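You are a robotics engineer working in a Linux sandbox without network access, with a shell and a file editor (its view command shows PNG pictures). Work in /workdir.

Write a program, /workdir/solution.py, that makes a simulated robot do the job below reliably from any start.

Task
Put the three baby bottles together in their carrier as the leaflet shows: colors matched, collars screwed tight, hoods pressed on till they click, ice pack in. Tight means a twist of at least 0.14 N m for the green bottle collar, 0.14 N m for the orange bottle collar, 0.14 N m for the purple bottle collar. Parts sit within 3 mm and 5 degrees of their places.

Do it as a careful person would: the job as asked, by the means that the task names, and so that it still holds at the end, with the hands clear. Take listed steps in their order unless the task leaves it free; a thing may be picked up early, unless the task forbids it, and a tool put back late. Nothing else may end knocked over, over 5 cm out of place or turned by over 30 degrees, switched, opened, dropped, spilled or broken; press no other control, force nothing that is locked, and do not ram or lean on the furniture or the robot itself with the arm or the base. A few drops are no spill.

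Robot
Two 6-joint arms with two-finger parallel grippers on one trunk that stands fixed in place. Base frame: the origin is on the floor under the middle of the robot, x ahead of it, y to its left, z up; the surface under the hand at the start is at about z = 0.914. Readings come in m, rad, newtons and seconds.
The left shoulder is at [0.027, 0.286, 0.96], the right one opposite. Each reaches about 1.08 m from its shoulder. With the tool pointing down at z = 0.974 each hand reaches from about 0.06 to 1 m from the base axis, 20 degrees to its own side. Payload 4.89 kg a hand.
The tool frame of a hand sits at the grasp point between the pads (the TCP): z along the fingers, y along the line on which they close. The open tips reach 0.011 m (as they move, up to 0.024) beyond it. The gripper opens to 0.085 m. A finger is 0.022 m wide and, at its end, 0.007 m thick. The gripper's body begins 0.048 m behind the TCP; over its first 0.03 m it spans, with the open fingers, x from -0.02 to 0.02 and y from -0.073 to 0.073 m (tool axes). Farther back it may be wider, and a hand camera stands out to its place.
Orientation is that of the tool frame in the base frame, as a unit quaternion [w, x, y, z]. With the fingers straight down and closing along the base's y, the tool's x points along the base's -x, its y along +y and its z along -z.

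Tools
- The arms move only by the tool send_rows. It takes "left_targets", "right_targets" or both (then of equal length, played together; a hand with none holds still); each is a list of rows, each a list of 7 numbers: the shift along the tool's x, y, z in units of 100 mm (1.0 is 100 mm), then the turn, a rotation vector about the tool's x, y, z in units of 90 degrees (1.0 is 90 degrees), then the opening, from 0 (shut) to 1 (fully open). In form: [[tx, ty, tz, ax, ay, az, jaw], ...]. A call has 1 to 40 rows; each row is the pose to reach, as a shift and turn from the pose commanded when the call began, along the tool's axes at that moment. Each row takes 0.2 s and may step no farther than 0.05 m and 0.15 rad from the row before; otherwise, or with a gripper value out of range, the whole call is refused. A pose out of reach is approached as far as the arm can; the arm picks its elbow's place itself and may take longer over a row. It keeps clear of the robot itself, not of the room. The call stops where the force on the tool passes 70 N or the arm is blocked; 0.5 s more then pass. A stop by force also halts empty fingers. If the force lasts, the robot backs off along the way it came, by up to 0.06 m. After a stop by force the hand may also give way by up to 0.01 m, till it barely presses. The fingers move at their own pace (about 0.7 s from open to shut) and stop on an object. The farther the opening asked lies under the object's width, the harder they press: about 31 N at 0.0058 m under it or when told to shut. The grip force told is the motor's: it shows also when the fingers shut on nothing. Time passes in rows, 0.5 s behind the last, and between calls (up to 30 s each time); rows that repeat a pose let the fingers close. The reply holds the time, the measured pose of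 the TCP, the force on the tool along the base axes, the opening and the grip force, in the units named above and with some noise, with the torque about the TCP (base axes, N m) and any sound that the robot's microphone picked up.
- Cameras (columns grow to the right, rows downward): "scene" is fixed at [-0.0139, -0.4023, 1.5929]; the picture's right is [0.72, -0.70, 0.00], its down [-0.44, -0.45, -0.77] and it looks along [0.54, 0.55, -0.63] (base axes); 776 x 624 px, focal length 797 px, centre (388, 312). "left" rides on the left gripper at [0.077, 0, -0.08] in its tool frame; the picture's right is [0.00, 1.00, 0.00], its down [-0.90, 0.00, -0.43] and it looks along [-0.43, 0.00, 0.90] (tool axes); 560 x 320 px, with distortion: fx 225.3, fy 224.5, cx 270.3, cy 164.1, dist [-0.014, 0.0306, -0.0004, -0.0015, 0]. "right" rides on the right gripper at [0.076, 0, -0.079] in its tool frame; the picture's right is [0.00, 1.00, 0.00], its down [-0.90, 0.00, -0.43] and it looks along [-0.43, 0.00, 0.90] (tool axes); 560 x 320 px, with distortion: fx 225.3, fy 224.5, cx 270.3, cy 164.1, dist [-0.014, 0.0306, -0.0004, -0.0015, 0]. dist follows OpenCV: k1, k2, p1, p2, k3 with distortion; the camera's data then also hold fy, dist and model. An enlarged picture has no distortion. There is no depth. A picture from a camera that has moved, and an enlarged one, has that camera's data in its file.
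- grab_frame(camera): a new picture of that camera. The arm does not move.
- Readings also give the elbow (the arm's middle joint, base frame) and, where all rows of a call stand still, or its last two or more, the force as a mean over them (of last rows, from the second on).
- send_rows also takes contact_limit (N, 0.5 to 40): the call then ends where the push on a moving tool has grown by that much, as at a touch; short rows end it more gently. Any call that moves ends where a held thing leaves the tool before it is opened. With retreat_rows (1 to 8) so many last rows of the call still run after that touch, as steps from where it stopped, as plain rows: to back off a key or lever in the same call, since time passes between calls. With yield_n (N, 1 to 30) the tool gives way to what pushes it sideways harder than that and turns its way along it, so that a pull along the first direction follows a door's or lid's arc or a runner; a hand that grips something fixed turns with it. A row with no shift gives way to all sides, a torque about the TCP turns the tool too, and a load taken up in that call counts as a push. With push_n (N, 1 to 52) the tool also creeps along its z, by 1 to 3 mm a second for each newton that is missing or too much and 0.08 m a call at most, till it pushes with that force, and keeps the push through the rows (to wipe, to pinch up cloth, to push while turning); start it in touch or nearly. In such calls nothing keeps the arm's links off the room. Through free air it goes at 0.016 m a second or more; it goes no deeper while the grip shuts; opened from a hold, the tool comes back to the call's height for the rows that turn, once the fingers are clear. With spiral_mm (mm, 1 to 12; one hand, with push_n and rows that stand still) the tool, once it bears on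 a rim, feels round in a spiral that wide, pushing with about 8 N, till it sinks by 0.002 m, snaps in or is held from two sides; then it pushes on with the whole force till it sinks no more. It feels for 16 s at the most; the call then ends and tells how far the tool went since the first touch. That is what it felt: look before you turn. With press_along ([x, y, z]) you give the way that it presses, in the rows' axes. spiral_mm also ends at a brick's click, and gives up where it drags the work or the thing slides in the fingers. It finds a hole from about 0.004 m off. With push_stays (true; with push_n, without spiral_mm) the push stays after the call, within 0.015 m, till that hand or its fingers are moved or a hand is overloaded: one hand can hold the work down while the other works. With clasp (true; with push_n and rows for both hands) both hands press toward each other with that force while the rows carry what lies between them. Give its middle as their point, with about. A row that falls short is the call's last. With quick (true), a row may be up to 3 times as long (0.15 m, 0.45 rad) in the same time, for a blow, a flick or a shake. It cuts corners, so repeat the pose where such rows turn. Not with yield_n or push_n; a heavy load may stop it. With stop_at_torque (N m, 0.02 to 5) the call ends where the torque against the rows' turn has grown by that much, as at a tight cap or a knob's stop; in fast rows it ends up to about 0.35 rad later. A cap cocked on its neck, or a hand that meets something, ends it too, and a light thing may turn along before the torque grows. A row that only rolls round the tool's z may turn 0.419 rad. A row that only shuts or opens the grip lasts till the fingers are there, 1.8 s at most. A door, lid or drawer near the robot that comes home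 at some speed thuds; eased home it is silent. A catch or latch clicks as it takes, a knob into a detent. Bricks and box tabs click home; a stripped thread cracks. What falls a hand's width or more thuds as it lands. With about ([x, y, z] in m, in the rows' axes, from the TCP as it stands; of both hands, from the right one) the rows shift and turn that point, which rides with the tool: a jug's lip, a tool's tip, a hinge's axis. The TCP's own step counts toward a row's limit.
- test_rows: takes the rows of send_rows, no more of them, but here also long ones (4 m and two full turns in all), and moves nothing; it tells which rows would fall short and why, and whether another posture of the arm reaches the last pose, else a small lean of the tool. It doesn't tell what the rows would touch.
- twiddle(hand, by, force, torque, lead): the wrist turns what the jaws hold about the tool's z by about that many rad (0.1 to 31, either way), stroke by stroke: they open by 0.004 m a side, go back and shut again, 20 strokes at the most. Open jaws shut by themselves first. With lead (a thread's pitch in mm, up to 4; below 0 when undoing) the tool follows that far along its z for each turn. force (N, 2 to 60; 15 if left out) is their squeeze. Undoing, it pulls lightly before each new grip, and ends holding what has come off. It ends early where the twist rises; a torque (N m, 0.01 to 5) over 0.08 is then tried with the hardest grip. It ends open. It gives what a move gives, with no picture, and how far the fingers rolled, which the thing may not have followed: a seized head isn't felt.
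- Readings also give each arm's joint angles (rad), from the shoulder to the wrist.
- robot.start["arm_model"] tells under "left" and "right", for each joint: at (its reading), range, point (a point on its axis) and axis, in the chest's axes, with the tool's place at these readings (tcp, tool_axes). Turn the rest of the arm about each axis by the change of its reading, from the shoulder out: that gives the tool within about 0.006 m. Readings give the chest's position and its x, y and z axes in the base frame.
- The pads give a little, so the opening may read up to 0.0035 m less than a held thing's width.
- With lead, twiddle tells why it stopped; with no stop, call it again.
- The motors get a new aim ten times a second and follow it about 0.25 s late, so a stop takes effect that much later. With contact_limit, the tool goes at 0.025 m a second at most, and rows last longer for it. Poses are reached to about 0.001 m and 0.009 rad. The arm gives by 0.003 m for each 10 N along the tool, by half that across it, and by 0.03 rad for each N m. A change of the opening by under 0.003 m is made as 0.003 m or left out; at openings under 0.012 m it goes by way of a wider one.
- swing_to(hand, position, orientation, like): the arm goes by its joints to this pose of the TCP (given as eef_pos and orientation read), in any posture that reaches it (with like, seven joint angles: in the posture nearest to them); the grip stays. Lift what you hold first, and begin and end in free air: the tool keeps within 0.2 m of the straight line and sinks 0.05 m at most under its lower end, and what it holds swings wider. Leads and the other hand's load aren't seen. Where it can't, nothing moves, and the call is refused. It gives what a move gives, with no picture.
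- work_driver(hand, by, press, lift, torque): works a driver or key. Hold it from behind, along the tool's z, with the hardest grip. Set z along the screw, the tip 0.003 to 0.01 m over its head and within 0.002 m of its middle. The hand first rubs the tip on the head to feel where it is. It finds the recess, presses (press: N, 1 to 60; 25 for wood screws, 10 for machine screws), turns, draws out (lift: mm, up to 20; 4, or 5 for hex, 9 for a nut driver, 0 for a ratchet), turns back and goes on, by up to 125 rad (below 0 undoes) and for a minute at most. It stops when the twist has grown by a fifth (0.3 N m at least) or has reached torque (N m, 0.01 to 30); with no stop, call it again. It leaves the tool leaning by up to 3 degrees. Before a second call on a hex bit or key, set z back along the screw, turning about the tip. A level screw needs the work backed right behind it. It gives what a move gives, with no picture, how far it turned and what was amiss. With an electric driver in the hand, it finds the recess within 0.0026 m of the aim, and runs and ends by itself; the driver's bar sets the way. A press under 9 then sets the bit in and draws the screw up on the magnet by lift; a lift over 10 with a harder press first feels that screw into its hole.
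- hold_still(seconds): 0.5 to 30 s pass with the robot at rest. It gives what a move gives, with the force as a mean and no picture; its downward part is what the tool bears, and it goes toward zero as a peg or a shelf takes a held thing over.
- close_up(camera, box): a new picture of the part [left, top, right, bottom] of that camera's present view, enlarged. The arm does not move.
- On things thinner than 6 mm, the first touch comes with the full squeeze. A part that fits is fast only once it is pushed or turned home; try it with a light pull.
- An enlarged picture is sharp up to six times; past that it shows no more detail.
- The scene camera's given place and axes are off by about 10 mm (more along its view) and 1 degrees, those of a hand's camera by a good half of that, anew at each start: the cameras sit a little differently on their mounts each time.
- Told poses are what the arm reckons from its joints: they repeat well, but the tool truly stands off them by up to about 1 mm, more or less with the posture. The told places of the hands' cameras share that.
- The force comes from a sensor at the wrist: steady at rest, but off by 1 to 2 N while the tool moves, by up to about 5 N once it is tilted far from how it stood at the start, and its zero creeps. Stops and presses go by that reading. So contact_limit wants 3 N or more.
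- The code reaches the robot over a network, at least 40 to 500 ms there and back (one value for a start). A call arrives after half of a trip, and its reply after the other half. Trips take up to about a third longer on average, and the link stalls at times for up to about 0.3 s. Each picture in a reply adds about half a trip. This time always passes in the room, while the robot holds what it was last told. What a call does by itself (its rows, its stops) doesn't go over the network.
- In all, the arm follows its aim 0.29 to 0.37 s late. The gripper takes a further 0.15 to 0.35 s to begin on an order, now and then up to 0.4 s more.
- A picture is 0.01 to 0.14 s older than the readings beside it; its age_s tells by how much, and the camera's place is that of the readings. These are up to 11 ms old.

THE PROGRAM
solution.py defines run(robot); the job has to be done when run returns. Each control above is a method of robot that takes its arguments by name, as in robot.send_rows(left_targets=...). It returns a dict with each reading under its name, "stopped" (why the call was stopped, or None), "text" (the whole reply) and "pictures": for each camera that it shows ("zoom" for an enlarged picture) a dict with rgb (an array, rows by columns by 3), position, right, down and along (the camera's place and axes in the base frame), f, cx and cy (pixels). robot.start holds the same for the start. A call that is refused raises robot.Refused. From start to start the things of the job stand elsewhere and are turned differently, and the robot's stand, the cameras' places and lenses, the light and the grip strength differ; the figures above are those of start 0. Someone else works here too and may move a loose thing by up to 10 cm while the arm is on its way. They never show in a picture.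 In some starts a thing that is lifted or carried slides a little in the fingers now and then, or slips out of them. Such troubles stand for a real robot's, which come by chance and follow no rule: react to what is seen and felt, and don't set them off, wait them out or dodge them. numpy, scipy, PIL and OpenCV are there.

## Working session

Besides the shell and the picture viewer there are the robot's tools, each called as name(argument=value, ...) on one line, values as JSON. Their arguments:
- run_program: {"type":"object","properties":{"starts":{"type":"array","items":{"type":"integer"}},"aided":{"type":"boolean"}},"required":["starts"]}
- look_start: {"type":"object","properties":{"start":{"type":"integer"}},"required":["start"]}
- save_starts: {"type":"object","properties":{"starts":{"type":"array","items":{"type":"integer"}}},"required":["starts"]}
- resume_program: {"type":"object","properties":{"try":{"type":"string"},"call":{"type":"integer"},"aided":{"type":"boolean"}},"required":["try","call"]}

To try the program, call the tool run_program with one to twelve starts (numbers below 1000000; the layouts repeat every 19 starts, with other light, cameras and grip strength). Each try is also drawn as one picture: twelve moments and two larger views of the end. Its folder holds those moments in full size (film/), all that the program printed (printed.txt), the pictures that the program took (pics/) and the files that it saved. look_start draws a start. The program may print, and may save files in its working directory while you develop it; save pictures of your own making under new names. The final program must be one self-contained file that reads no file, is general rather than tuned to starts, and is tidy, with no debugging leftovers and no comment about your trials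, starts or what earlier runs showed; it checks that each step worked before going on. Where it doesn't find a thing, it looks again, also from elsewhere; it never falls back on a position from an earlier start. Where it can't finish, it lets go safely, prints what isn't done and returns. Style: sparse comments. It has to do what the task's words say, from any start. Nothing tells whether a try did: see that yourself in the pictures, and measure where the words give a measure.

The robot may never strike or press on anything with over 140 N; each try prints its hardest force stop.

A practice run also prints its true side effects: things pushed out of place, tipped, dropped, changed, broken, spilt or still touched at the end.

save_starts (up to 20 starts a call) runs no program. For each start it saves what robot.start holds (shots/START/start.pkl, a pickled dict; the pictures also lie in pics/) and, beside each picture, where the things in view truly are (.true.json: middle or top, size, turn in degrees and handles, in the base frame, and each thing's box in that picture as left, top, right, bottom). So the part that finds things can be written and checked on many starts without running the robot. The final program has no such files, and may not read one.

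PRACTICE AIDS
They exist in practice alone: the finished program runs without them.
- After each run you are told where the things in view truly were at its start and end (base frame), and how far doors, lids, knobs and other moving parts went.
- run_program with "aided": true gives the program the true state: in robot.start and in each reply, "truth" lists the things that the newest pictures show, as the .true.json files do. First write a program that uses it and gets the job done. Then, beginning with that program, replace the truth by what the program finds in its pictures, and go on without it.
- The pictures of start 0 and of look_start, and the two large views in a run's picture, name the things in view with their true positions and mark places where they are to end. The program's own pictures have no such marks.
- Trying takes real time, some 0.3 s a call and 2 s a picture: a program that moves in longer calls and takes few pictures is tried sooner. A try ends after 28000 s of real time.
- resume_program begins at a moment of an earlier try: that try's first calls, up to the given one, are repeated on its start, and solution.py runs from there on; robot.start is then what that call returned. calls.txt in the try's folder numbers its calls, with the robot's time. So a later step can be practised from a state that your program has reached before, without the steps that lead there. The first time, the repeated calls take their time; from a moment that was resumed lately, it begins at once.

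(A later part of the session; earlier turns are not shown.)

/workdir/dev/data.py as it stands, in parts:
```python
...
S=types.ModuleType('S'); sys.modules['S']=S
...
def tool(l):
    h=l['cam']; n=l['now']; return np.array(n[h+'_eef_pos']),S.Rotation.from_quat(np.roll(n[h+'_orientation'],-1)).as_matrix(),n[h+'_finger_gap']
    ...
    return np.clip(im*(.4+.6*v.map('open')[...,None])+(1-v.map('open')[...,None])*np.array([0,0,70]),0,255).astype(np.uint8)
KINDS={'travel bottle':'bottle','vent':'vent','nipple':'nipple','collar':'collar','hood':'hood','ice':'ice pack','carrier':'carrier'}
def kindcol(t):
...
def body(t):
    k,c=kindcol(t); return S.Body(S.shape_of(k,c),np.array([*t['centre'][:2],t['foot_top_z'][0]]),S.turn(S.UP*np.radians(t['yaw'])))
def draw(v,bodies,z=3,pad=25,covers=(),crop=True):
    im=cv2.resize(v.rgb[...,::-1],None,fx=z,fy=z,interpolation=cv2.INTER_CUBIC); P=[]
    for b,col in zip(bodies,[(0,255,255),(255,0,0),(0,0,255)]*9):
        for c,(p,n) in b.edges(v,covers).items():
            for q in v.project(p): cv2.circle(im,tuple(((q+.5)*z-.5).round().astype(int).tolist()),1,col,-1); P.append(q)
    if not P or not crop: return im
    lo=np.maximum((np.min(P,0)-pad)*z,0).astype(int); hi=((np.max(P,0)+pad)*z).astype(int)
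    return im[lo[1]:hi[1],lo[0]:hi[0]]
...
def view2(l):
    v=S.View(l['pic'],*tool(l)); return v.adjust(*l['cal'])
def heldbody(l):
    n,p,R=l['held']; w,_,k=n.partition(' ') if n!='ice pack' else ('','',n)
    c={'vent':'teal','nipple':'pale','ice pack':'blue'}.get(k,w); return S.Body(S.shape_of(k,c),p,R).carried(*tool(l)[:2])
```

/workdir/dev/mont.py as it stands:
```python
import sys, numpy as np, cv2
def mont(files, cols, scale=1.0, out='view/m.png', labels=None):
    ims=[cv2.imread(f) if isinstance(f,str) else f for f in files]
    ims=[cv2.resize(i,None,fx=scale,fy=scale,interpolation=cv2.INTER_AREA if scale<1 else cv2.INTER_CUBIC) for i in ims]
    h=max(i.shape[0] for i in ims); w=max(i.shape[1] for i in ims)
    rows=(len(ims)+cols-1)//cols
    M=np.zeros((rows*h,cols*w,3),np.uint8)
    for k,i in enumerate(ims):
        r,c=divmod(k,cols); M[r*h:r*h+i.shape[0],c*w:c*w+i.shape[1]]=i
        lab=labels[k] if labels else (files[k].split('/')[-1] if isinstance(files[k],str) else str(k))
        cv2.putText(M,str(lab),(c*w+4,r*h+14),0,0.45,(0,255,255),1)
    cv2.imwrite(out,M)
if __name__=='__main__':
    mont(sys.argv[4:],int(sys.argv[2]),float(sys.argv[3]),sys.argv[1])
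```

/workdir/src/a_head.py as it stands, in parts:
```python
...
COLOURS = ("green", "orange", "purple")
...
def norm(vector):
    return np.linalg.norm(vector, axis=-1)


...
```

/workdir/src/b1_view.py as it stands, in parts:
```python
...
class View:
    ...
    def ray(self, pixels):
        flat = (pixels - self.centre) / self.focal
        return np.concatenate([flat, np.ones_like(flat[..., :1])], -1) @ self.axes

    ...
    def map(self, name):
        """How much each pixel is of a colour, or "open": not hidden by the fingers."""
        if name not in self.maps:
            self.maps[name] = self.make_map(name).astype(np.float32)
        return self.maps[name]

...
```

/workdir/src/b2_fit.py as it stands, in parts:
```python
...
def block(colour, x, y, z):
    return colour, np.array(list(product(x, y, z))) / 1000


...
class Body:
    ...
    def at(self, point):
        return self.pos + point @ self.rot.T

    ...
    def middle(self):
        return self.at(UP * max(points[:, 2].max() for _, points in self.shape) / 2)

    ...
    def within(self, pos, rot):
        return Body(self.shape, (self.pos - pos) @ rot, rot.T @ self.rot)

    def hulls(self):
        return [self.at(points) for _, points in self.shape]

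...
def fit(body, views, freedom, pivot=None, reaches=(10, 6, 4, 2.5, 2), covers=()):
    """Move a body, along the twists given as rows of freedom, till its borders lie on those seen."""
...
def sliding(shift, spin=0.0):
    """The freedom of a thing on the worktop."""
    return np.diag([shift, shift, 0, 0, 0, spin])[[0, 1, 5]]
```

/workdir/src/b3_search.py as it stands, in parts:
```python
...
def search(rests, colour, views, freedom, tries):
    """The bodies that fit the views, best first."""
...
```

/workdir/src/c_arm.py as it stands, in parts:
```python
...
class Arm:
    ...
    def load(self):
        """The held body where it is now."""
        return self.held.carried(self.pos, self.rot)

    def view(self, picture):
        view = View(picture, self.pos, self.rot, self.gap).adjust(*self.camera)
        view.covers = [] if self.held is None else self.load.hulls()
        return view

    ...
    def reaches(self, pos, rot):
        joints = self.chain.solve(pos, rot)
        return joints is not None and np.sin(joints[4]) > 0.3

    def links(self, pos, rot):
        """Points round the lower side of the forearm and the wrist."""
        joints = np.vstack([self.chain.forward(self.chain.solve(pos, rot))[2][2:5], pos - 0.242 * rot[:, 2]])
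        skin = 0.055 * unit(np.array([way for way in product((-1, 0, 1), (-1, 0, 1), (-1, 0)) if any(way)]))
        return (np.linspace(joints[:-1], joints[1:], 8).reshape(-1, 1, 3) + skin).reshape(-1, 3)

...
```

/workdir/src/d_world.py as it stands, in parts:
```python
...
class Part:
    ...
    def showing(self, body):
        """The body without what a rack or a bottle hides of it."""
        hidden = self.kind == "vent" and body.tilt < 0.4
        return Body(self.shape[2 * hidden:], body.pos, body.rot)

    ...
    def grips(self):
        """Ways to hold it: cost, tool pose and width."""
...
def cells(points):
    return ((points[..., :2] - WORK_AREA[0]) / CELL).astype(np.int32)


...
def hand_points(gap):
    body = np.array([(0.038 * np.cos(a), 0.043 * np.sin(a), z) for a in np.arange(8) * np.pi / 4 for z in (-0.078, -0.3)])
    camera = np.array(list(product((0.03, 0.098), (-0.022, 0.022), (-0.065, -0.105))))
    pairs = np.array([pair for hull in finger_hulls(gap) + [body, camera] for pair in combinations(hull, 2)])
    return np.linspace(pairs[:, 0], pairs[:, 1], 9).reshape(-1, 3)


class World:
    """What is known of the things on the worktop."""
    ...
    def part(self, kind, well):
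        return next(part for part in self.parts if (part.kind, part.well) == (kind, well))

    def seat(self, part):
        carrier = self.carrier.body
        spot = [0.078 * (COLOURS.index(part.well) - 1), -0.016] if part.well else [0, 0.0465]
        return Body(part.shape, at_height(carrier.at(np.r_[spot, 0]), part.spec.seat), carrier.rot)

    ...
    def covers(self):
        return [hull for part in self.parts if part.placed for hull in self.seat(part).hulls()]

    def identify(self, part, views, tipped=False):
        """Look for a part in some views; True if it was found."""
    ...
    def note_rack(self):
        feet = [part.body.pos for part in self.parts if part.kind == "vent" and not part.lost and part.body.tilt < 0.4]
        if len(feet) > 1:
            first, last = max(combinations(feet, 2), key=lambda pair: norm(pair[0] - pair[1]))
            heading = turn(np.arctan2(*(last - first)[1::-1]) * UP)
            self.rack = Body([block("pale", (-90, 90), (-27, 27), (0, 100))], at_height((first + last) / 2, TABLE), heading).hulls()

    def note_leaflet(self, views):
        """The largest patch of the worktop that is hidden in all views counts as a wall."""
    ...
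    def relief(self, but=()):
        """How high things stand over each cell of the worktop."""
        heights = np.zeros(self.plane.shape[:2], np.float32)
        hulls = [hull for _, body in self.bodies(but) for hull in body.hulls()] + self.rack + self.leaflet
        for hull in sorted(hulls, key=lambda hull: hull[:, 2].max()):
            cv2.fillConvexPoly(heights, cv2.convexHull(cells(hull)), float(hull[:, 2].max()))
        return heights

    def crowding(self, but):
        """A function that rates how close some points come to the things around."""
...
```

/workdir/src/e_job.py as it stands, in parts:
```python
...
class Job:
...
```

View /tmp/a.png

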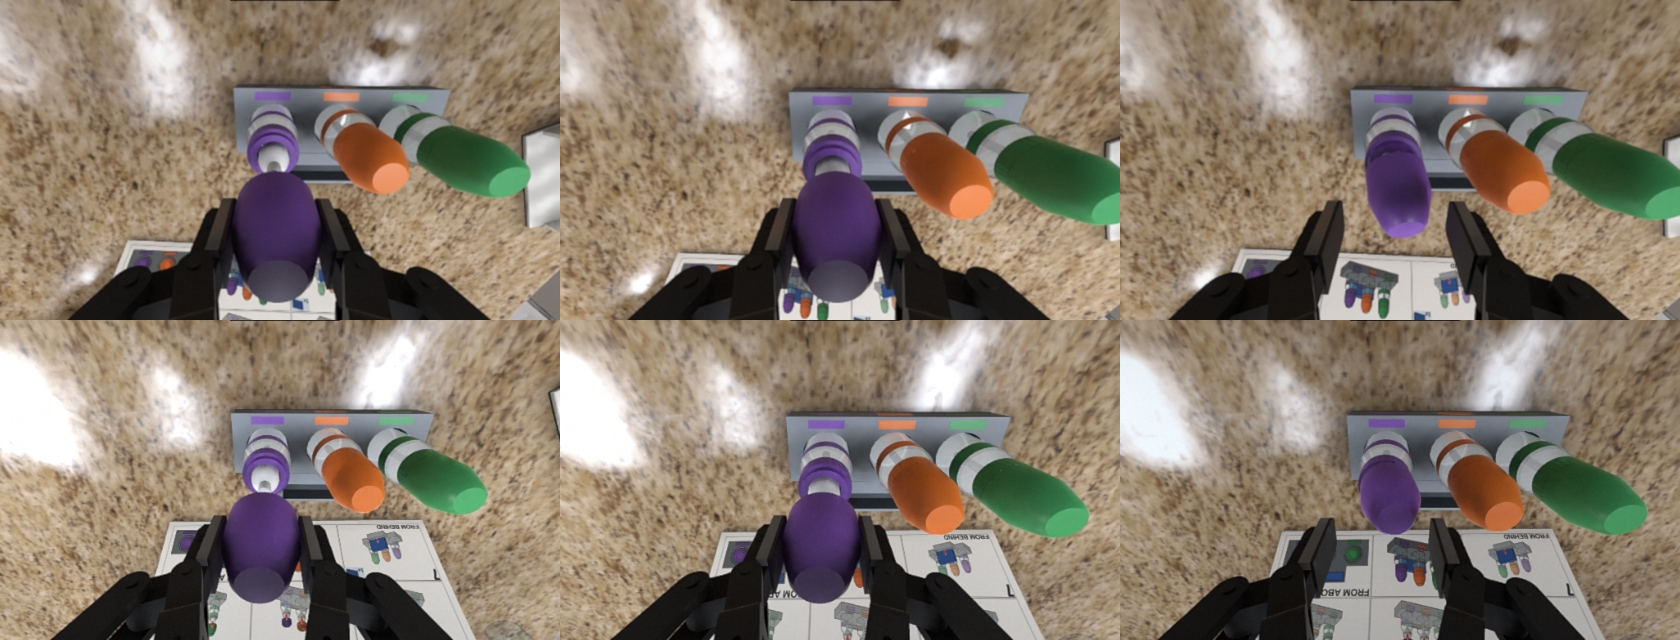

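```bash
cd /workdir; grep -h follow_carrier runs/01[67]*/trace.txt | grep True | awk '{print $5}' | sort | tr '\n' ' '; echo; python - <<'E'
import re,glob,collections,numpy as np
E=collections.defaultdict(list)
for f in sorted(glob.glob('/workdir/runs/017*/trace.txt')):
    for l in open(f):
        w=l.split()
        if len(w)<4: continue
        if w[2]=='take': k=w[4]; z0=None; first=True
        if w[2]=='measure_hold':
            v=[float(x) for x in re.search(r'\[([^\]]*)\]',l).group(1).split()]; z=v[2]
        if w[2]=='lower' and first: E[k].append(round(float(w[4])+z,1)); first=False
for k,e in E.items(): print(k,np.round(np.array(sorted(e))-np.median(e),1).tolist(),np.median(e))
E
cd dev; cat > t_w.py <<'E'
from fake import *
def job2(r):
    L=load(r); cal={l['cam']:l['cal'] for l in L if 'cal' in l}
    ls=[l for l in L if (l['tag'].endswith('survey') or l['tag']=='start') and l['cam']!='scene']; vs=[view(l,cal) for l in ls]
    class R: start=pickle.load(open(f'/workdir/shots/{int(r.split("start")[1])%19}/start.pkl','rb'))
    J=S.Job(R); W=J.world
    for p in [W.carrier]+W.parts[::-1]: W.identify(p,vs)
    W.note_rack(); W.note_leaflet(vs); return J,L
if __name__=='__main__':
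    J,L=job2('017_start47'); W=J.world
    for p in W.parts[:13]: p.placed=True
    P=W.part('hood','orange'); P.lost=True; vs=[view2(l) for l in L if 533<l['n']<=550]; print(W.identify(P,vs,True))
    cr=W.crowding([P]); pts=np.concatenate([S.hand_points(g) for g in (.062,.043)])
    for c,pos,rot,w in P.grips(): print(round(c,2),pos*1e3,rot[:,2],rot[:,0],cr(pos+pts@rot.T),[a.reaches(pos,rot) for a in (J.left,J.right)],J.right.reaches(pos,rot) and cr(J.right.links(pos,rot)))
    cv2.imwrite('/tmp/a.png',np.hstack([draw(v,[P.body],z=1,crop=False) for v in vs[:3]]))
E
python t_w.py | cut -c1-130 | head -40
```

```text
0.41 0.45 0.45 0.46 0.47 0.47 0.47 0.48 0.48 0.48 0.49 0.49 0.49 0.49 0.49 0.50 0.50 0.50 
bottle [-1.1, -0.8, -0.8, -0.8, -0.6, -0.6, -0.6, -0.6, -0.4, -0.4, -0.4, -0.2, -0.1, -0.1, -0.1, 0.1, 0.1, 0.1, 0.1, 0.1, 0.4, 0.4, 0.4, 0.4, 0.4, 0.6, 0.9, 24.5, 25.5, 26.0] 21.25
vent [-0.8, -0.5, -0.5, -0.4, -0.4, -0.3, -0.2, -0.1, -0.1, -0.1, -0.1, -0.1, -0.1, 0.0, 0.0, 0.0, 0.1, 0.1, 0.1, 0.2, 0.2, 0.2, 0.3, 0.3, 0.3, 0.5, 0.6, 0.8, 1.6, 2.1] 63.3
nipple [-0.8, -0.6, -0.5, -0.5, -0.5, -0.4, -0.4, -0.3, -0.3, -0.2, -0.2, -0.2, -0.1, -0.1, 0.0, 0.0, 0.0, 0.1, 0.1, 0.1, 0.2, 0.2, 0.3, 0.3, 0.3, 0.3, 0.3, 0.5, 0.6, 0.8] 7.6
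collar [-1.2, -1.0, -0.8, -0.8, -0.8, -0.5, -0.4, -0.4, -0.4, -0.4, -0.2, -0.1, -0.1, -0.0, -0.0, 0.1, 0.1, 0.1, 0.1, 0.1, 0.2, 0.2, 0.2, 0.2, 0.4, 0.4, 0.6, 0.8, 1.0, 5.1] 13.45
hood [-1.8, -1.2, -1.0, -1.0, -1.0, -1.0, -0.8, -0.5, -0.5, -0.5, -0.5, -0.2, -0.2, -0.1, 0.1, 0.1, 0.4, 1.2, 2.0, 2.2, 2.2, 2.3, 2.6, 2.6, 2.7, 3.0, 3.6, 4.0] 2.75
pack [-0.6, -0.5, -0.3, -0.2, -0.1, 0.0, 0.2, 0.3, 4.6, 16.5, 26.9] 43.4
True
7.7 [ 686.96 -172.66  942.06] [-0.58  0.36 -0.73] [-0.62  0.39  0.68] 20.0 [False, np.True_] 0.0
7.88 [ 694.7  -177.51  948.49] [-0.58  0.36 -0.73] [-0.62  0.39  0.68] 20.0 [False, np.True_] 0.0
8.0 [ 699.86 -180.74  952.77] [-0.58  0.36 -0.73] [-0.62  0.39  0.68] 20.0 [False, np.True_] 0.0
8.7 [ 692.46 -176.1   944.69] [-0.58  0.36 -0.73] [-0.62  0.39  0.68] 20.0 [False, np.True_] 0.0
8.88 [ 700.2  -180.95  951.11] [-0.58  0.36 -0.73] [-0.62  0.39  0.68] 20.0 [False, np.True_] 0.0
9.0 [ 705.36 -184.19  955.39] [-0.58  0.36 -0.73] [-0.62  0.39  0.68] 20.0 [False, np.True_] 0.0
7.43 [ 686.27 -172.22  942.43] [-0.52  0.33 -0.79] [-0.67  0.42  0.62] 20.0 [False, np.True_] 0.0
7.61 [ 693.49 -176.74  949.1 ] [-0.52  0.33 -0.79] [-0.67  0.42  0.62] 20.0 [False, np.True_] 0.0
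7.73 [ 698.29 -179.76  953.55] [-0.52  0.33 -0.79] [-0.67  0.42  0.62] 20.0 [False, np.True_] 0.0
8.43 [ 691.77 -175.67  945.05] [-0.52  0.33 -0.79] [-0.67  0.42  0.62] 20.0 [False, np.True_] 0.0
8.61 [ 698.98 -180.19  951.72] [-0.52  0.33 -0.79] [-0.67  0.42  0.62] 20.0 [False, np.True_] 0.0
8.73 [ 703.79 -183.2   956.17] [-0.52  0.33 -0.79] [-0.67  0.42  0.62] 20.0 [False, np.True_] 0.0
7.17 [ 685.65 -171.84  942.79] [-0.46  0.29 -0.84] [-0.71  0.45  0.54] 20.0 [False, np.True_] 0.0
7.35 [ 692.28 -175.99  949.66] [-0.46  0.29 -0.84] [-0.71  0.45  0.54] 20.0 [False, np.True_] 0.0
7.47 [ 696.7  -178.76  954.24] [-0.46  0.29 -0.84] [-0.71  0.45  0.54] 20.0 [False, np.True_] 0.0
8.17 [ 691.15 -175.28  945.41] [-0.46  0.29 -0.84] [-0.71  0.45  0.54] 20.0 [False, np.True_] 0.0
8.35 [ 697.78 -179.44  952.28] [-0.46  0.29 -0.84] [-0.71  0.45  0.54] 20.0 [False, np.True_] 0.0
8.47 [ 702.2  -182.21  956.87] [-0.46  0.29 -0.84] [-0.71  0.45  0.54] 20.0 [False, np.True_] 0.0
6.91 [ 685.11 -171.5   943.15] [-0.4   0.25 -0.88] [-0.75  0.47  0.47] 20.0 [False, np.True_] 0.0
7.09 [ 691.11 -175.25  950.17] [-0.4   0.25 -0.88] [-0.75  0.47  0.47] 20.0 [False, np.True_] 0.0
7.21 [ 695.11 -177.76  954.85] [-0.4   0.25 -0.88] [-0.75  0.47  0.47] 20.0 [False, np.True_] 0.0
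7.91 [ 690.61 -174.94  945.77] [-0.4   0.25 -0.88] [-0.75  0.47  0.47] 20.0 [False, np.True_] 0.0
8.09 [ 696.61 -178.7   952.79] [-0.4   0.25 -0.88] [-0.75  0.47  0.47] 20.0 [False, np.True_] 0.0
8.21 [ 700.61 -181.21  957.47] [-0.4   0.25 -0.88] [-0.75  0.47  0.47] 20.0 [False, np.True_] 0.0
6.65 [ 684.65 -171.21  943.5 ] [-0.33  0.21 -0.92] [-0.78  0.49  0.39] 20.0 [False, np.True_] 0.0
6.83 [ 689.97 -174.54  950.62] [-0.33  0.21 -0.92] [-0.78  0.49  0.39] 20.0 [False, np.True_] 0.0
6.95 [ 693.52 -176.76  955.36] [-0.33  0.21 -0.92] [-0.78  0.49  0.39] 20.0 [False, np.True_] 0.0
7.65 [ 690.15 -174.65  946.13] [-0.33  0.21 -0.92] [-0.78  0.49  0.39] 20.0 [False, np.True_] 0.0
7.83 [ 695.47 -177.99  953.24] [-0.33  0.21 -0.92] [-0.78  0.49  0.39] 20.0 [False, np.True_] 0.0
7.95 [ 699.02 -180.21  957.98] [-0.33  0.21 -0.92] [-0.78  0.49  0.39] 20.0 [False, np.True_] 0.0
6.39 [ 684.28 -170.97  943.85] [-0.26  0.16 -0.95] [-0.81  0.51  0.31] 20.0 [False, np.True_] 0.0
6.57 [ 688.88 -173.86  951.  ] [-0.26  0.16 -0.95] [-0.81  0.51  0.31] 20.0 [False, np.True_] 0.0
6.69 [ 691.94 -175.78  955.77] [-0.26  0.16 -0.95] [-0.81  0.51  0.31] 20.0 [False, np.True_] 0.0
7.39 [ 689.78 -174.42  946.47] [-0.26  0.16 -0.95] [-0.81  0.51  0.31] 20.0 [False, np.True_] 0.0
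7.57 [ 694.38 -177.3   953.62] [-0.26  0.16 -0.95] [-0.81  0.51  0.31] 20.0 [False, np.True_] 0.0
7.69 [ 697.44 -179.22  958.39] [-0.26  0.16 -0.95] [-0.81  0.51  0.31] 20.0 [False, np.True_] 0.0
6.12 [ 683.99 -170.79  944.19] [-0.19  0.12 -0.97] [-0.83  0.52  0.22] 20.0 [False, np.True_] 0.3
6.3 [ 687.84 -173.2   951.32] [-0.19  0.12 -0.97] [-0.83  0.52  0.22] 20.0 [False, np.True_] 0.3
6.42 [ 690.4  -174.81  956.08] [-0.19  0.12 -0.97] [-0.83  0.52  0.22] 20.0 [False, np.True_] 0.3
```

View /tmp/a.png

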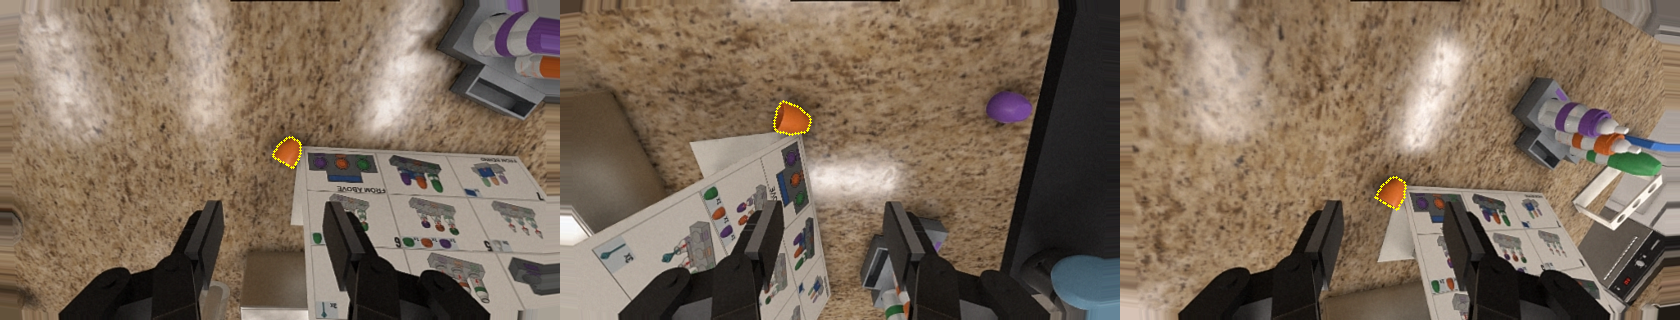

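```bash
cd /workdir/dev; cat > t_s.py <<'E'
from data import *
import collections
E=collections.defaultdict(list); ims=[]
for d in sorted(glob.glob('/workdir/runs/017*')):
    r=d.split('/')[-1]; L=load(r); first=False
    for l in open(d+'/trace.txt'):
        w=l.split()
        if len(w)<4: continue
        if w[2]=='take': k=w[4]; z0=None; first=True; col=w[3]
        if w[2]=='measure_hold':
            n=int(w[1][1:]); pic=[x for x in L if x['n']==n][0]
            v=[float(x) for x in re.search(r'\[([^\]]*)\]',l).group(1).split()]
            if z0 is None: b=heldbody(pic).within(*tool(pic)[:2]); z0=b.middle*1e3; p0=pic
            e=re.search(r'err \[([^\]]*)\]',l); e=e and [float(x) for x in e.group(1).split()]
        if w[2]=='lower' and first:
            first=False; s=float(w[4])+v[2]-z0[2]; E[k].append(round(s,1))
            if k=='hood': print(r[-2:],col[0],pic['cam'][0],f'short {s:.1f} z0 {z0[2]:.1f} dx {v[0]-z0[0]:.1f} dy {v[1]-z0[1]:.1f} yaw',w[6],end=' | ' if col!='purple' else '\n')
            if k=='pack' and len(ims)<6:
                pic=dict(pic,held=p0['held']); ims.append(draw(view2(pic),[heldbody(pic)],z=4,crop=False)[480:1280,950:1250])
for k,e in E.items(): print(k,sorted(e))
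cv2.imwrite('/tmp/a.png',np.hstack(ims))
E
python t_s.py | sed 's/np.float64//g; s/[()]//g'
```

```text
38 g r short -1.0 z0 2.0 dx -0.7 dy 0.5 yaw -0.00 | 38 o r short -0.4 z0 2.1 dx -1.0 dy -0.4 yaw 0.00 | 39 g r short -0.3 z0 2.0 dx -0.6 dy 0.4 yaw -0.01 | 39 o r short -0.6 z0 2.6 dx -1.4 dy 0.3 yaw 0.00 | 39 p r short -0.5 z0 2.8 dx -1.0 dy 0.7 yaw 0.52
41 g l short 0.1 z0 2.5 dx -1.1 dy -0.6 yaw -0.01 | 41 o r short 1.9 z0 2.1 dx -1.8 dy -0.5 yaw 0.00 | 41 p r short -0.2 z0 2.7 dx -1.1 dy -0.6 yaw -0.01
42 g r short 3.3 z0 3.4 dx -0.8 dy -0.7 yaw -0.00 | 42 o r short -0.2 z0 3.1 dx -1.2 dy -0.9 yaw -0.01 | 42 p r short 2.5 z0 2.4 dx -0.8 dy -0.7 yaw 0.00
43 g r short -0.4 z0 2.6 dx -0.8 dy 0.1 yaw -0.00 | 43 o r short 3.2 z0 2.1 dx -1.7 dy 1.2 yaw 0.52 | 43 p r short -0.2 z0 2.0 dx -0.9 dy 0.4 yaw -0.00
44 g l short 3.2 z0 2.2 dx -1.1 dy -1.0 yaw 0.00 | 44 o r short 3.0 z0 1.9 dx -0.9 dy -2.3 yaw -0.78 | 44 p r short 3.1 z0 3.2 dx -1.9 dy -0.4 yaw 0.00
45 g l short -0.5 z0 2.0 dx -0.5 dy -1.6 yaw -0.00 | 45 o r short 2.5 z0 2.3 dx -1.8 dy 0.3 yaw 0.01 | 45 p r short 2.5 z0 2.6 dx -2.0 dy 0.4 yaw -0.00
46 g r short -0.1 z0 1.9 dx -1.2 dy -0.1 yaw -0.00 | 46 o r short -0.1 z0 2.4 dx -1.9 dy -0.3 yaw 0.00 | 46 p r short 0.4 z0 2.7 dx -1.6 dy 0.3 yaw 0.00
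47 g l short -0.2 z0 2.7 dx -0.9 dy -0.5 yaw 0.00 | 47 p r short 3.4 z0 2.4 dx -0.7 dy 0.5 yaw -0.01
48 g r short -0.0 z0 2.9 dx -0.9 dy -1.5 yaw -0.00 | 48 o r short -0.4 z0 2.6 dx -0.4 dy -0.9 yaw 0.78 | 48 p r short 2.5 z0 2.8 dx -0.8 dy -0.5 yaw -0.00
bottle [-0.4, -0.2, -0.2, -0.1, -0.1, -0.1, -0.1, -0.1, -0.1, -0.1, -0.1, 0.0, -0.0, 0.0, -0.0, 0.0, 0.1, 0.1, 0.1, 0.1, 0.2, 0.3, 0.4, 0.5, 0.5, 0.6, 0.6, 25.5, 25.7, 26.4]
vent [-0.5, -0.4, -0.4, -0.4, -0.4, -0.3, -0.3, -0.2, -0.2, -0.1, -0.1, -0.1, -0.1, -0.1, -0.1, -0.1, -0.1, -0.0, 0.0, -0.0, 0.0, 0.1, 0.1, 0.1, 0.1, 0.2, 0.2, 0.4, 1.3, 1.8]
nipple [-0.7, -0.7, -0.6, -0.6, -0.5, -0.5, -0.5, -0.5, -0.5, -0.4, -0.4, -0.4, -0.4, -0.4, -0.4, -0.3, -0.3, -0.3, -0.3, -0.2, -0.2, -0.2, -0.2, -0.1, -0.1, -0.1, -0.1, -0.1, -0.0, 0.2]
collar [-0.2, -0.2, -0.1, 0.0, -0.0, 0.0, 0.1, 0.1, 0.1, 0.2, 0.2, 0.2, 0.3, 0.3, 0.3, 0.3, 0.3, 0.4, 0.4, 0.4, 0.4, 0.4, 0.5, 0.5, 0.6, 0.7, 0.7, 0.7, 0.8, 5.0]
hood [-1.0, -0.6, -0.5, -0.5, -0.4, -0.4, -0.4, -0.3, -0.2, -0.2, -0.2, -0.2, -0.1, -0.1, -0.0, 0.1, 0.4, 1.9, 2.5, 2.5, 2.5, 2.5, 3.0, 3.1, 3.2, 3.2, 3.3, 3.4]
pack [0.7, 0.7, 0.9, 0.9, 1.1, 1.2, 1.3, 2.2, 6.4, 18.4, 28.7]
```

View /tmp/a.png

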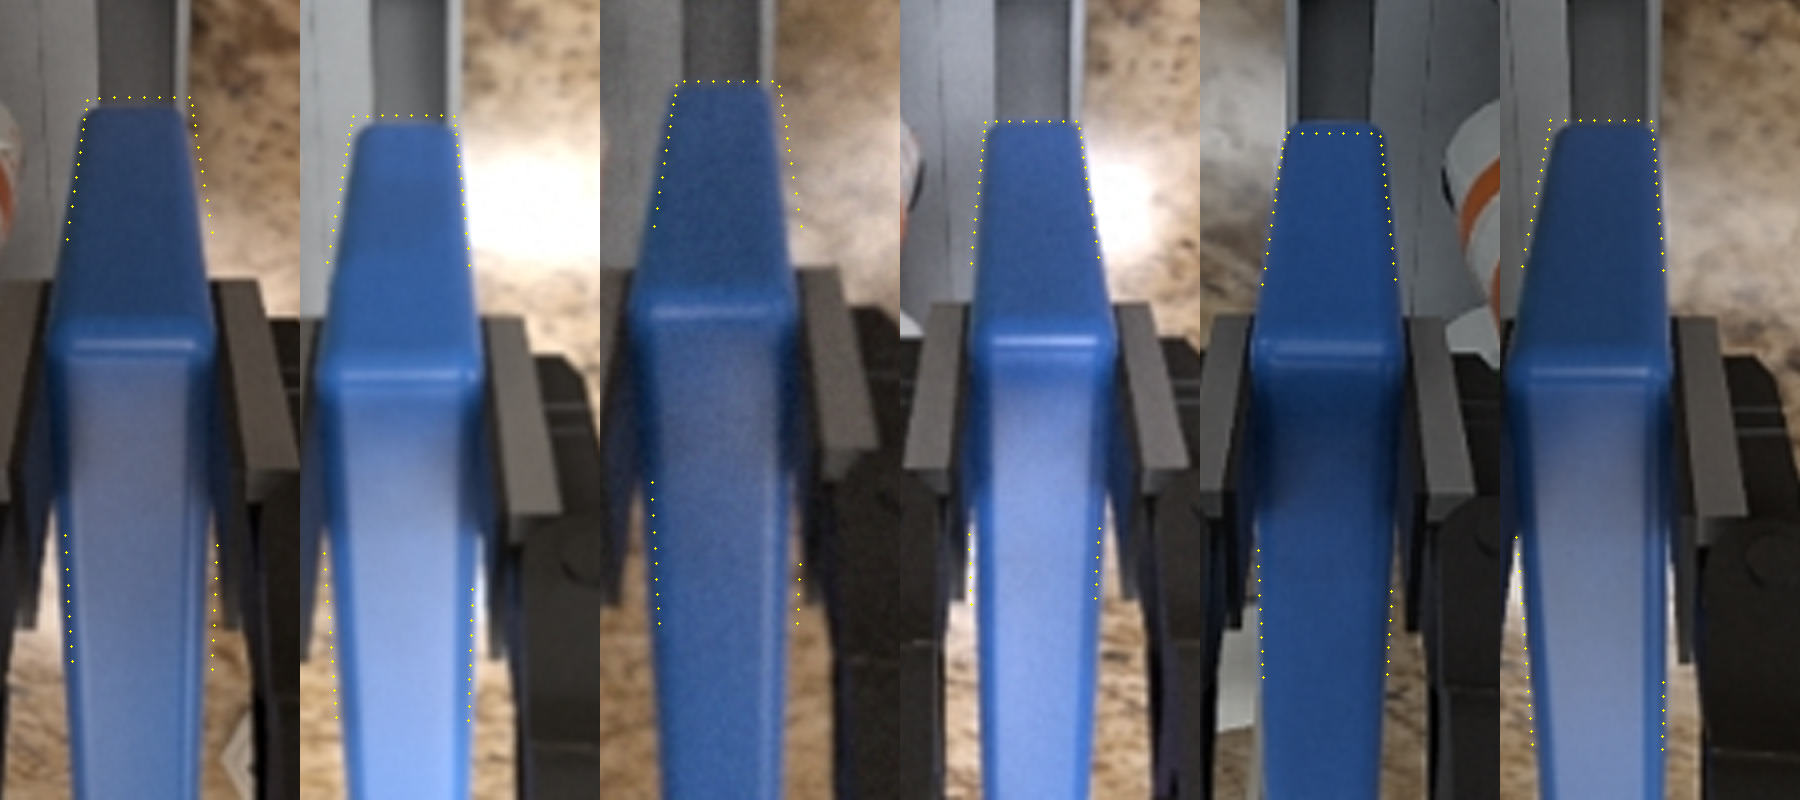

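```bash
cd /workdir/dev; cat > mk_ins.py <<'E'
from data import *
D=[]
for d in sorted(glob.glob('/workdir/runs/01[67]*')):
    r=d.split('/')[-1]; L=load(r); placed=[]
    for i,l in enumerate(L):
        if l['tag'].startswith('install') and i+2<len(L) and L[i+2]['tag'].startswith('insert'):
            D.append(dict(r=r,above=L[i-2],pre=L[i-1],held=l,hi=L[i+1],lo=L[i+2]))
pickle.dump(D,open('cache/ins.pkl','wb')); print(len(D))
E
python mk_ins.py; cat > t_al.py <<'E'
from data import *
import collections
D=pickle.load(open('cache/ins.pkl','rb')); E=collections.defaultdict(lambda: collections.defaultdict(list))
def tr(l,key,near):
    c=[t for t in l['truth'] if key in t['name']]
    t=min(c,key=lambda t:np.linalg.norm(t['centre']-near),default=None)
    return t if t and np.linalg.norm(t['centre']-near)<.02 and t['tilt']<2 else None
for d in D:
    name=d['held']['held'][0]
    if name=='ice pack': continue
    well,kind=name.split(); l=dict(d['lo'],held=d['held']['held']); v=view2(l); p,R,g=tool(l); b=heldbody(l)
    t=tr(l,kind if kind!='bottle' else 'travel',b.middle)
    if not t or abs(b.middle[2]-t['centre'][2])>.003 or R[2,2]>-.9995: continue
    X=lambda a,c:((np.array(a)-c)*[1,1,0]@R)[:2]*1e3
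    W=S.World(); ca=[x for x in l['truth'] if 'carrier' in x['name']][0]; W.carrier.body=body(dict(ca)); W.carrier.body.shape=W.carrier.shape
    P=W.part(kind,well)
    for q in W.parts[:W.parts.index(P)]: q.placed=True
    H={'grip':b}
    H['y']=S.fit(b,[v],np.array([np.r_[R[:,1]*.002,0,0,0]]),reaches=(4,3,2))
    H['xy']=S.fit(b,[v],np.array([np.r_[R[:,1]*.002,0,0,0],np.r_[R[:,0]*.002,0,0,0]]),reaches=(4,3,2))
    v.covers=H['y'].hulls(); W.carrier.body=S.fit(W.carrier.body,[v],S.sliding(.01,.1),covers=W.covers())
    bo=W.seat(W.part('bottle',well)); T={'well':bo}
    if kind=='bottle': tt=body(ca).at(np.array([.078*(S.COLOURS.index(well)-1),-.016,0]))
    else:
        tt=tr(l,well+' travel',bo.middle)['centre']; T['band']=S.fit(bo,[v],S.sliding(.001),reaches=(3,2,2))
        if kind=='hood':
            c=W.seat(W.part('collar',well)); c.pos[2]=1.020; T['collar']=S.fit(c,[v],S.sliding(.002),reaches=(4,3,2))
        if kind=='nipple':
            c=W.seat(W.part('vent',well)); T['vent']=S.fit(W.part('vent',well).showing(c),[v],S.sliding(.002),reaches=(4,3,2))
    for a,h in H.items():
        for c,x in T.items(): E[kind][a+'/'+c].append(X(x.pos,tt)-X(h.pos,t['centre']))
for k,e in E.items():
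    print(k)
    for n,x in e.items(): x=np.array(x); print(f'   {n:12}',len(x),'mean',x.mean(0),'sd',x.std(0),'rms %.2f max %.1f'%(np.sqrt((x**2).sum(1).mean()),S.norm(x).max()))
E
python t_al.py
```

```text
189
bottle
   grip/well    31 mean [ 0.67 -0.98] sd [1.06 1.22] rms 2.00 max 4.2
   y/well       31 mean [ 0.67 -0.53] sd [1.06 1.09] rms 1.74 max 4.7
   xy/well      31 mean [ 0.7  -0.16] sd [0.7  0.89] rms 1.34 max 2.5
vent
   grip/well    31 mean [-0.29 -0.59] sd [1.01 1.02] rms 1.58 max 3.2
   grip/band    31 mean [ 0.16 -0.61] sd [0.6  0.88] rms 1.24 max 2.4
   y/well       31 mean [-0.29  0.01] sd [1.01 0.86] rms 1.35 max 2.7
   y/band       31 mean [ 0.16 -0.01] sd [0.6  0.68] rms 0.92 max 1.7
   xy/well      31 mean [-0.29 -0.01] sd [1.05 0.84] rms 1.37 max 2.7
   xy/band      31 mean [ 0.15 -0.03] sd [0.67 0.65] rms 0.95 max 1.7
nipple
   grip/well    34 mean [ 0.79 -0.15] sd [1.26 0.9 ] rms 1.75 max 2.8
   grip/band    34 mean [ 1.2  -0.14] sd [0.72 0.63] rms 1.54 max 3.0
   grip/vent    34 mean [ 1.41 -0.15] sd [0.88 0.86] rms 1.88 max 3.7
   y/well       34 mean [0.79 0.12] sd [1.26 0.75] rms 1.67 max 2.7
   y/band       34 mean [1.2  0.12] sd [0.72 0.41] rms 1.47 max 2.4
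   y/vent       34 mean [1.41 0.11] sd [0.88 0.77] rms 1.84 max 3.4
   xy/well      34 mean [0.18 0.15] sd [1.09 0.75] rms 1.34 max 2.3
   xy/band      34 mean [0.59 0.16] sd [0.58 0.39] rms 0.93 max 2.0
   xy/vent      34 mean [0.79 0.15] sd [0.75 0.75] rms 1.33 max 2.7
collar
   grip/well    35 mean [ 0.1  -0.19] sd [0.97 1.09] rms 1.47 max 3.6
   grip/band    35 mean [ 0.52 -0.19] sd [0.59 0.85] rms 1.17 max 2.2
   y/well       35 mean [0.1  0.08] sd [0.97 0.82] rms 1.28 max 2.7
   y/band       35 mean [0.52 0.08] sd [0.59 0.54] rms 0.96 max 1.6
   xy/well      35 mean [0.08 0.05] sd [1.02 0.78] rms 1.29 max 2.9
   xy/band      35 mean [0.5  0.05] sd [0.54 0.5 ] rms 0.89 max 1.7
hood
   grip/well    21 mean [ 0.32 -0.38] sd [1.02 1.15] rms 1.62 max 2.9
   grip/band    21 mean [ 0.58 -0.38] sd [0.56 1.07] rms 1.39 max 2.8
   grip/collar  21 mean [ 0.17 -0.37] sd [0.53 1.09] rms 1.28 max 2.9
   y/well       21 mean [0.32 0.27] sd [1.02 0.8 ] rms 1.36 max 2.7
   y/band       21 mean [0.58 0.28] sd [0.56 0.72] rms 1.11 max 2.1
   y/collar     21 mean [0.17 0.29] sd [0.53 0.76] rms 0.99 max 1.7
   xy/well      21 mean [0.49 0.32] sd [0.93 0.76] rms 1.34 max 2.5
   xy/band      21 mean [0.75 0.32] sd [0.48 0.66] rms 1.16 max 1.9
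   xy/collar    21 mean [0.34 0.34] sd [0.46 0.71] rms 0.97 max 1.6
```

```bash
cd /workdir/dev; cat > t_leaf.py <<'E'
from t_w import *
import itertools
ims=[]
for r in ('017_start47','017_start38','017_start41','017_start44','017_start46','017_start42'):
    J,L=job2(r); W=J.world; cal={l['cam']:l['cal'] for l in L if 'cal' in l}
    vs=[view2(l) for l in L if l['cam']=='right' and 'cal' in l][:40:2]; sift=cv2.SIFT_create(); F=[sift.detectAndCompute(cv2.cvtColor(v.rgb,cv2.COLOR_RGB2GRAY),(v.map('open')*255).astype(np.uint8)) for v in vs]; P=[]
    for i,j in itertools.combinations(range(len(vs)),2):
        if S.norm(vs[i].origin-vs[j].origin)<.05: continue
        for m,n in cv2.BFMatcher().knnMatch(F[i][1],F[j][1],k=2):
            if m.distance<.6*n.distance:
                a=vs[i].ray(np.array(F[i][0][m.queryIdx].pt)); b=vs[j].ray(np.array(F[j][0][m.trainIdx].pt))
                t,res=np.linalg.lstsq(np.c_[a,-b],vs[j].origin-vs[i].origin,rcond=None)[:2]
                p=vs[i].origin+t[0]*a
                if len(res) and res[0]<.001**2 and t.min()>.1 and .93<p[2]<1.25 and .66<p[0]<1.1 and -.3<p[1]<.45: P.append(p)
    P=np.array(P); A=np.c_[np.ones(len(P)),P[:,1],P[:,2]-.914]
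    c=S.least_squares(lambda c:A@c-P[:,0],[.72,0,.5],loss='cauchy',f_scale=.003).x; ok=abs(A@c-P[:,0])<.006
    lf=W.leaflet[0]; print(r,len(P),ok.sum(),'x0 %.3f yaw %.0f lean %.0f'%(c[0],np.degrees(np.arctan(c[1])),np.degrees(np.arctan(c[2]/np.hypot(1,c[1])))),'y',P[ok,1].min().round(2),P[ok,1].max().round(2),'z',P[ok,2].max().round(2),'front',np.min(lf[:,0]-c[1]*lf[:,1]).round(3))
    im=cv2.cvtColor(np.clip((W.relief()-.9)*1000,0,255).astype(np.uint8),cv2.COLOR_GRAY2BGR)
    for q in S.cells(P[ok]): cv2.circle(im,tuple(q.tolist()),1,(0,0,255))
    ims.append(im)
cv2.imwrite('/tmp/a.png',np.hstack(ims))
E
python t_leaf.py; cat > t_ice2.py <<'E'
from data import *
D=[d for d in pickle.load(open('cache/ins.pkl','rb')) if d['held']['held'][0]=='ice pack']; print([t['size'] for t in D[0]['held']['truth'] if 'ice' in t['name']][:1])
for w,c in ((9.6,0),(9.5,1.5),(9.5,2.5),(9.5,3.5),(9,1.5),(9,2.5),(8.5,1.5)):
    sh=[('blue',np.concatenate([S.block('blue',(-54+a,54-a),(-w+b,w-b),(e,75-e))[1] for a,b,e in c*(1-np.eye(3))]))]; out=[]
    for d in D:
        for k in ('held','hi','lo'):
            l=dict(d[k],held=d['held']['held']); v=view2(l); p,R,g=tool(l); b=heldbody(l); b.shape=sh
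            f=S.fit(b,[v],np.array([np.r_[R[:,1]*.002,0,0,0],np.r_[R[:,0]*.002,0,0,0],[0,0,0,0,0,.03]]),b.middle,reaches=(4,3,2)); out.append((f.score,*((f.middle-b.middle)@R*1e3)[:2],np.degrees(np.arcsin(f.rot[:,0]@R[:,1]))))
    print(w,c,np.mean(out,0),np.std(out,0))
E
python t_ice2.py
```

```text
017_start47 227 212 x0 0.678 yaw 2 lean 30 y -0.12 0.27 z 1.01 front 0.685
017_start38 344 312 x0 0.738 yaw -7 lean 30 y -0.07 0.3 z 1.04 front 0.746
017_start41 219 205 x0 0.730 yaw -9 lean 27 y 0.01 0.26 z 0.97 front 0.732
017_start44 201 183 x0 0.739 yaw -1 lean 30 y -0.03 0.43 z 1.01 front 0.751
017_start46 62 48 x0 0.713 yaw 6 lean 22 y -0.12 0.28 z 1.0 front 0.716
017_start42 233 178 x0 0.739 yaw -4 lean 30 y -0.1 0.29 z 1.05 front 0.748
[[0.11, 0.02, 0.075]]
9.6 0 [ 0.8  -0.02 -0.11 -0.05] [0.04 1.12 0.97 0.51]
9.5 1.5 [ 0.81  0.73 -0.19 -0.07] [0.05 1.13 0.9  0.45]
9.5 2.5 [ 0.78  1.25 -0.21 -0.08] [0.06 1.11 0.86 0.46]
9.5 3.5 [ 0.74  1.85 -0.21 -0.11] [0.07 1.06 0.82 0.45]
9 1.5 [ 0.6   0.91 -0.2  -0.19] [0.06 1.13 0.68 0.48]
9 2.5 [ 0.55  1.42 -0.25 -0.17] [0.06 1.07 0.65 0.45]
8.5 1.5 [ 0.44  0.88 -0.11 -0.19] [0.04 1.12 0.63 0.69]
```

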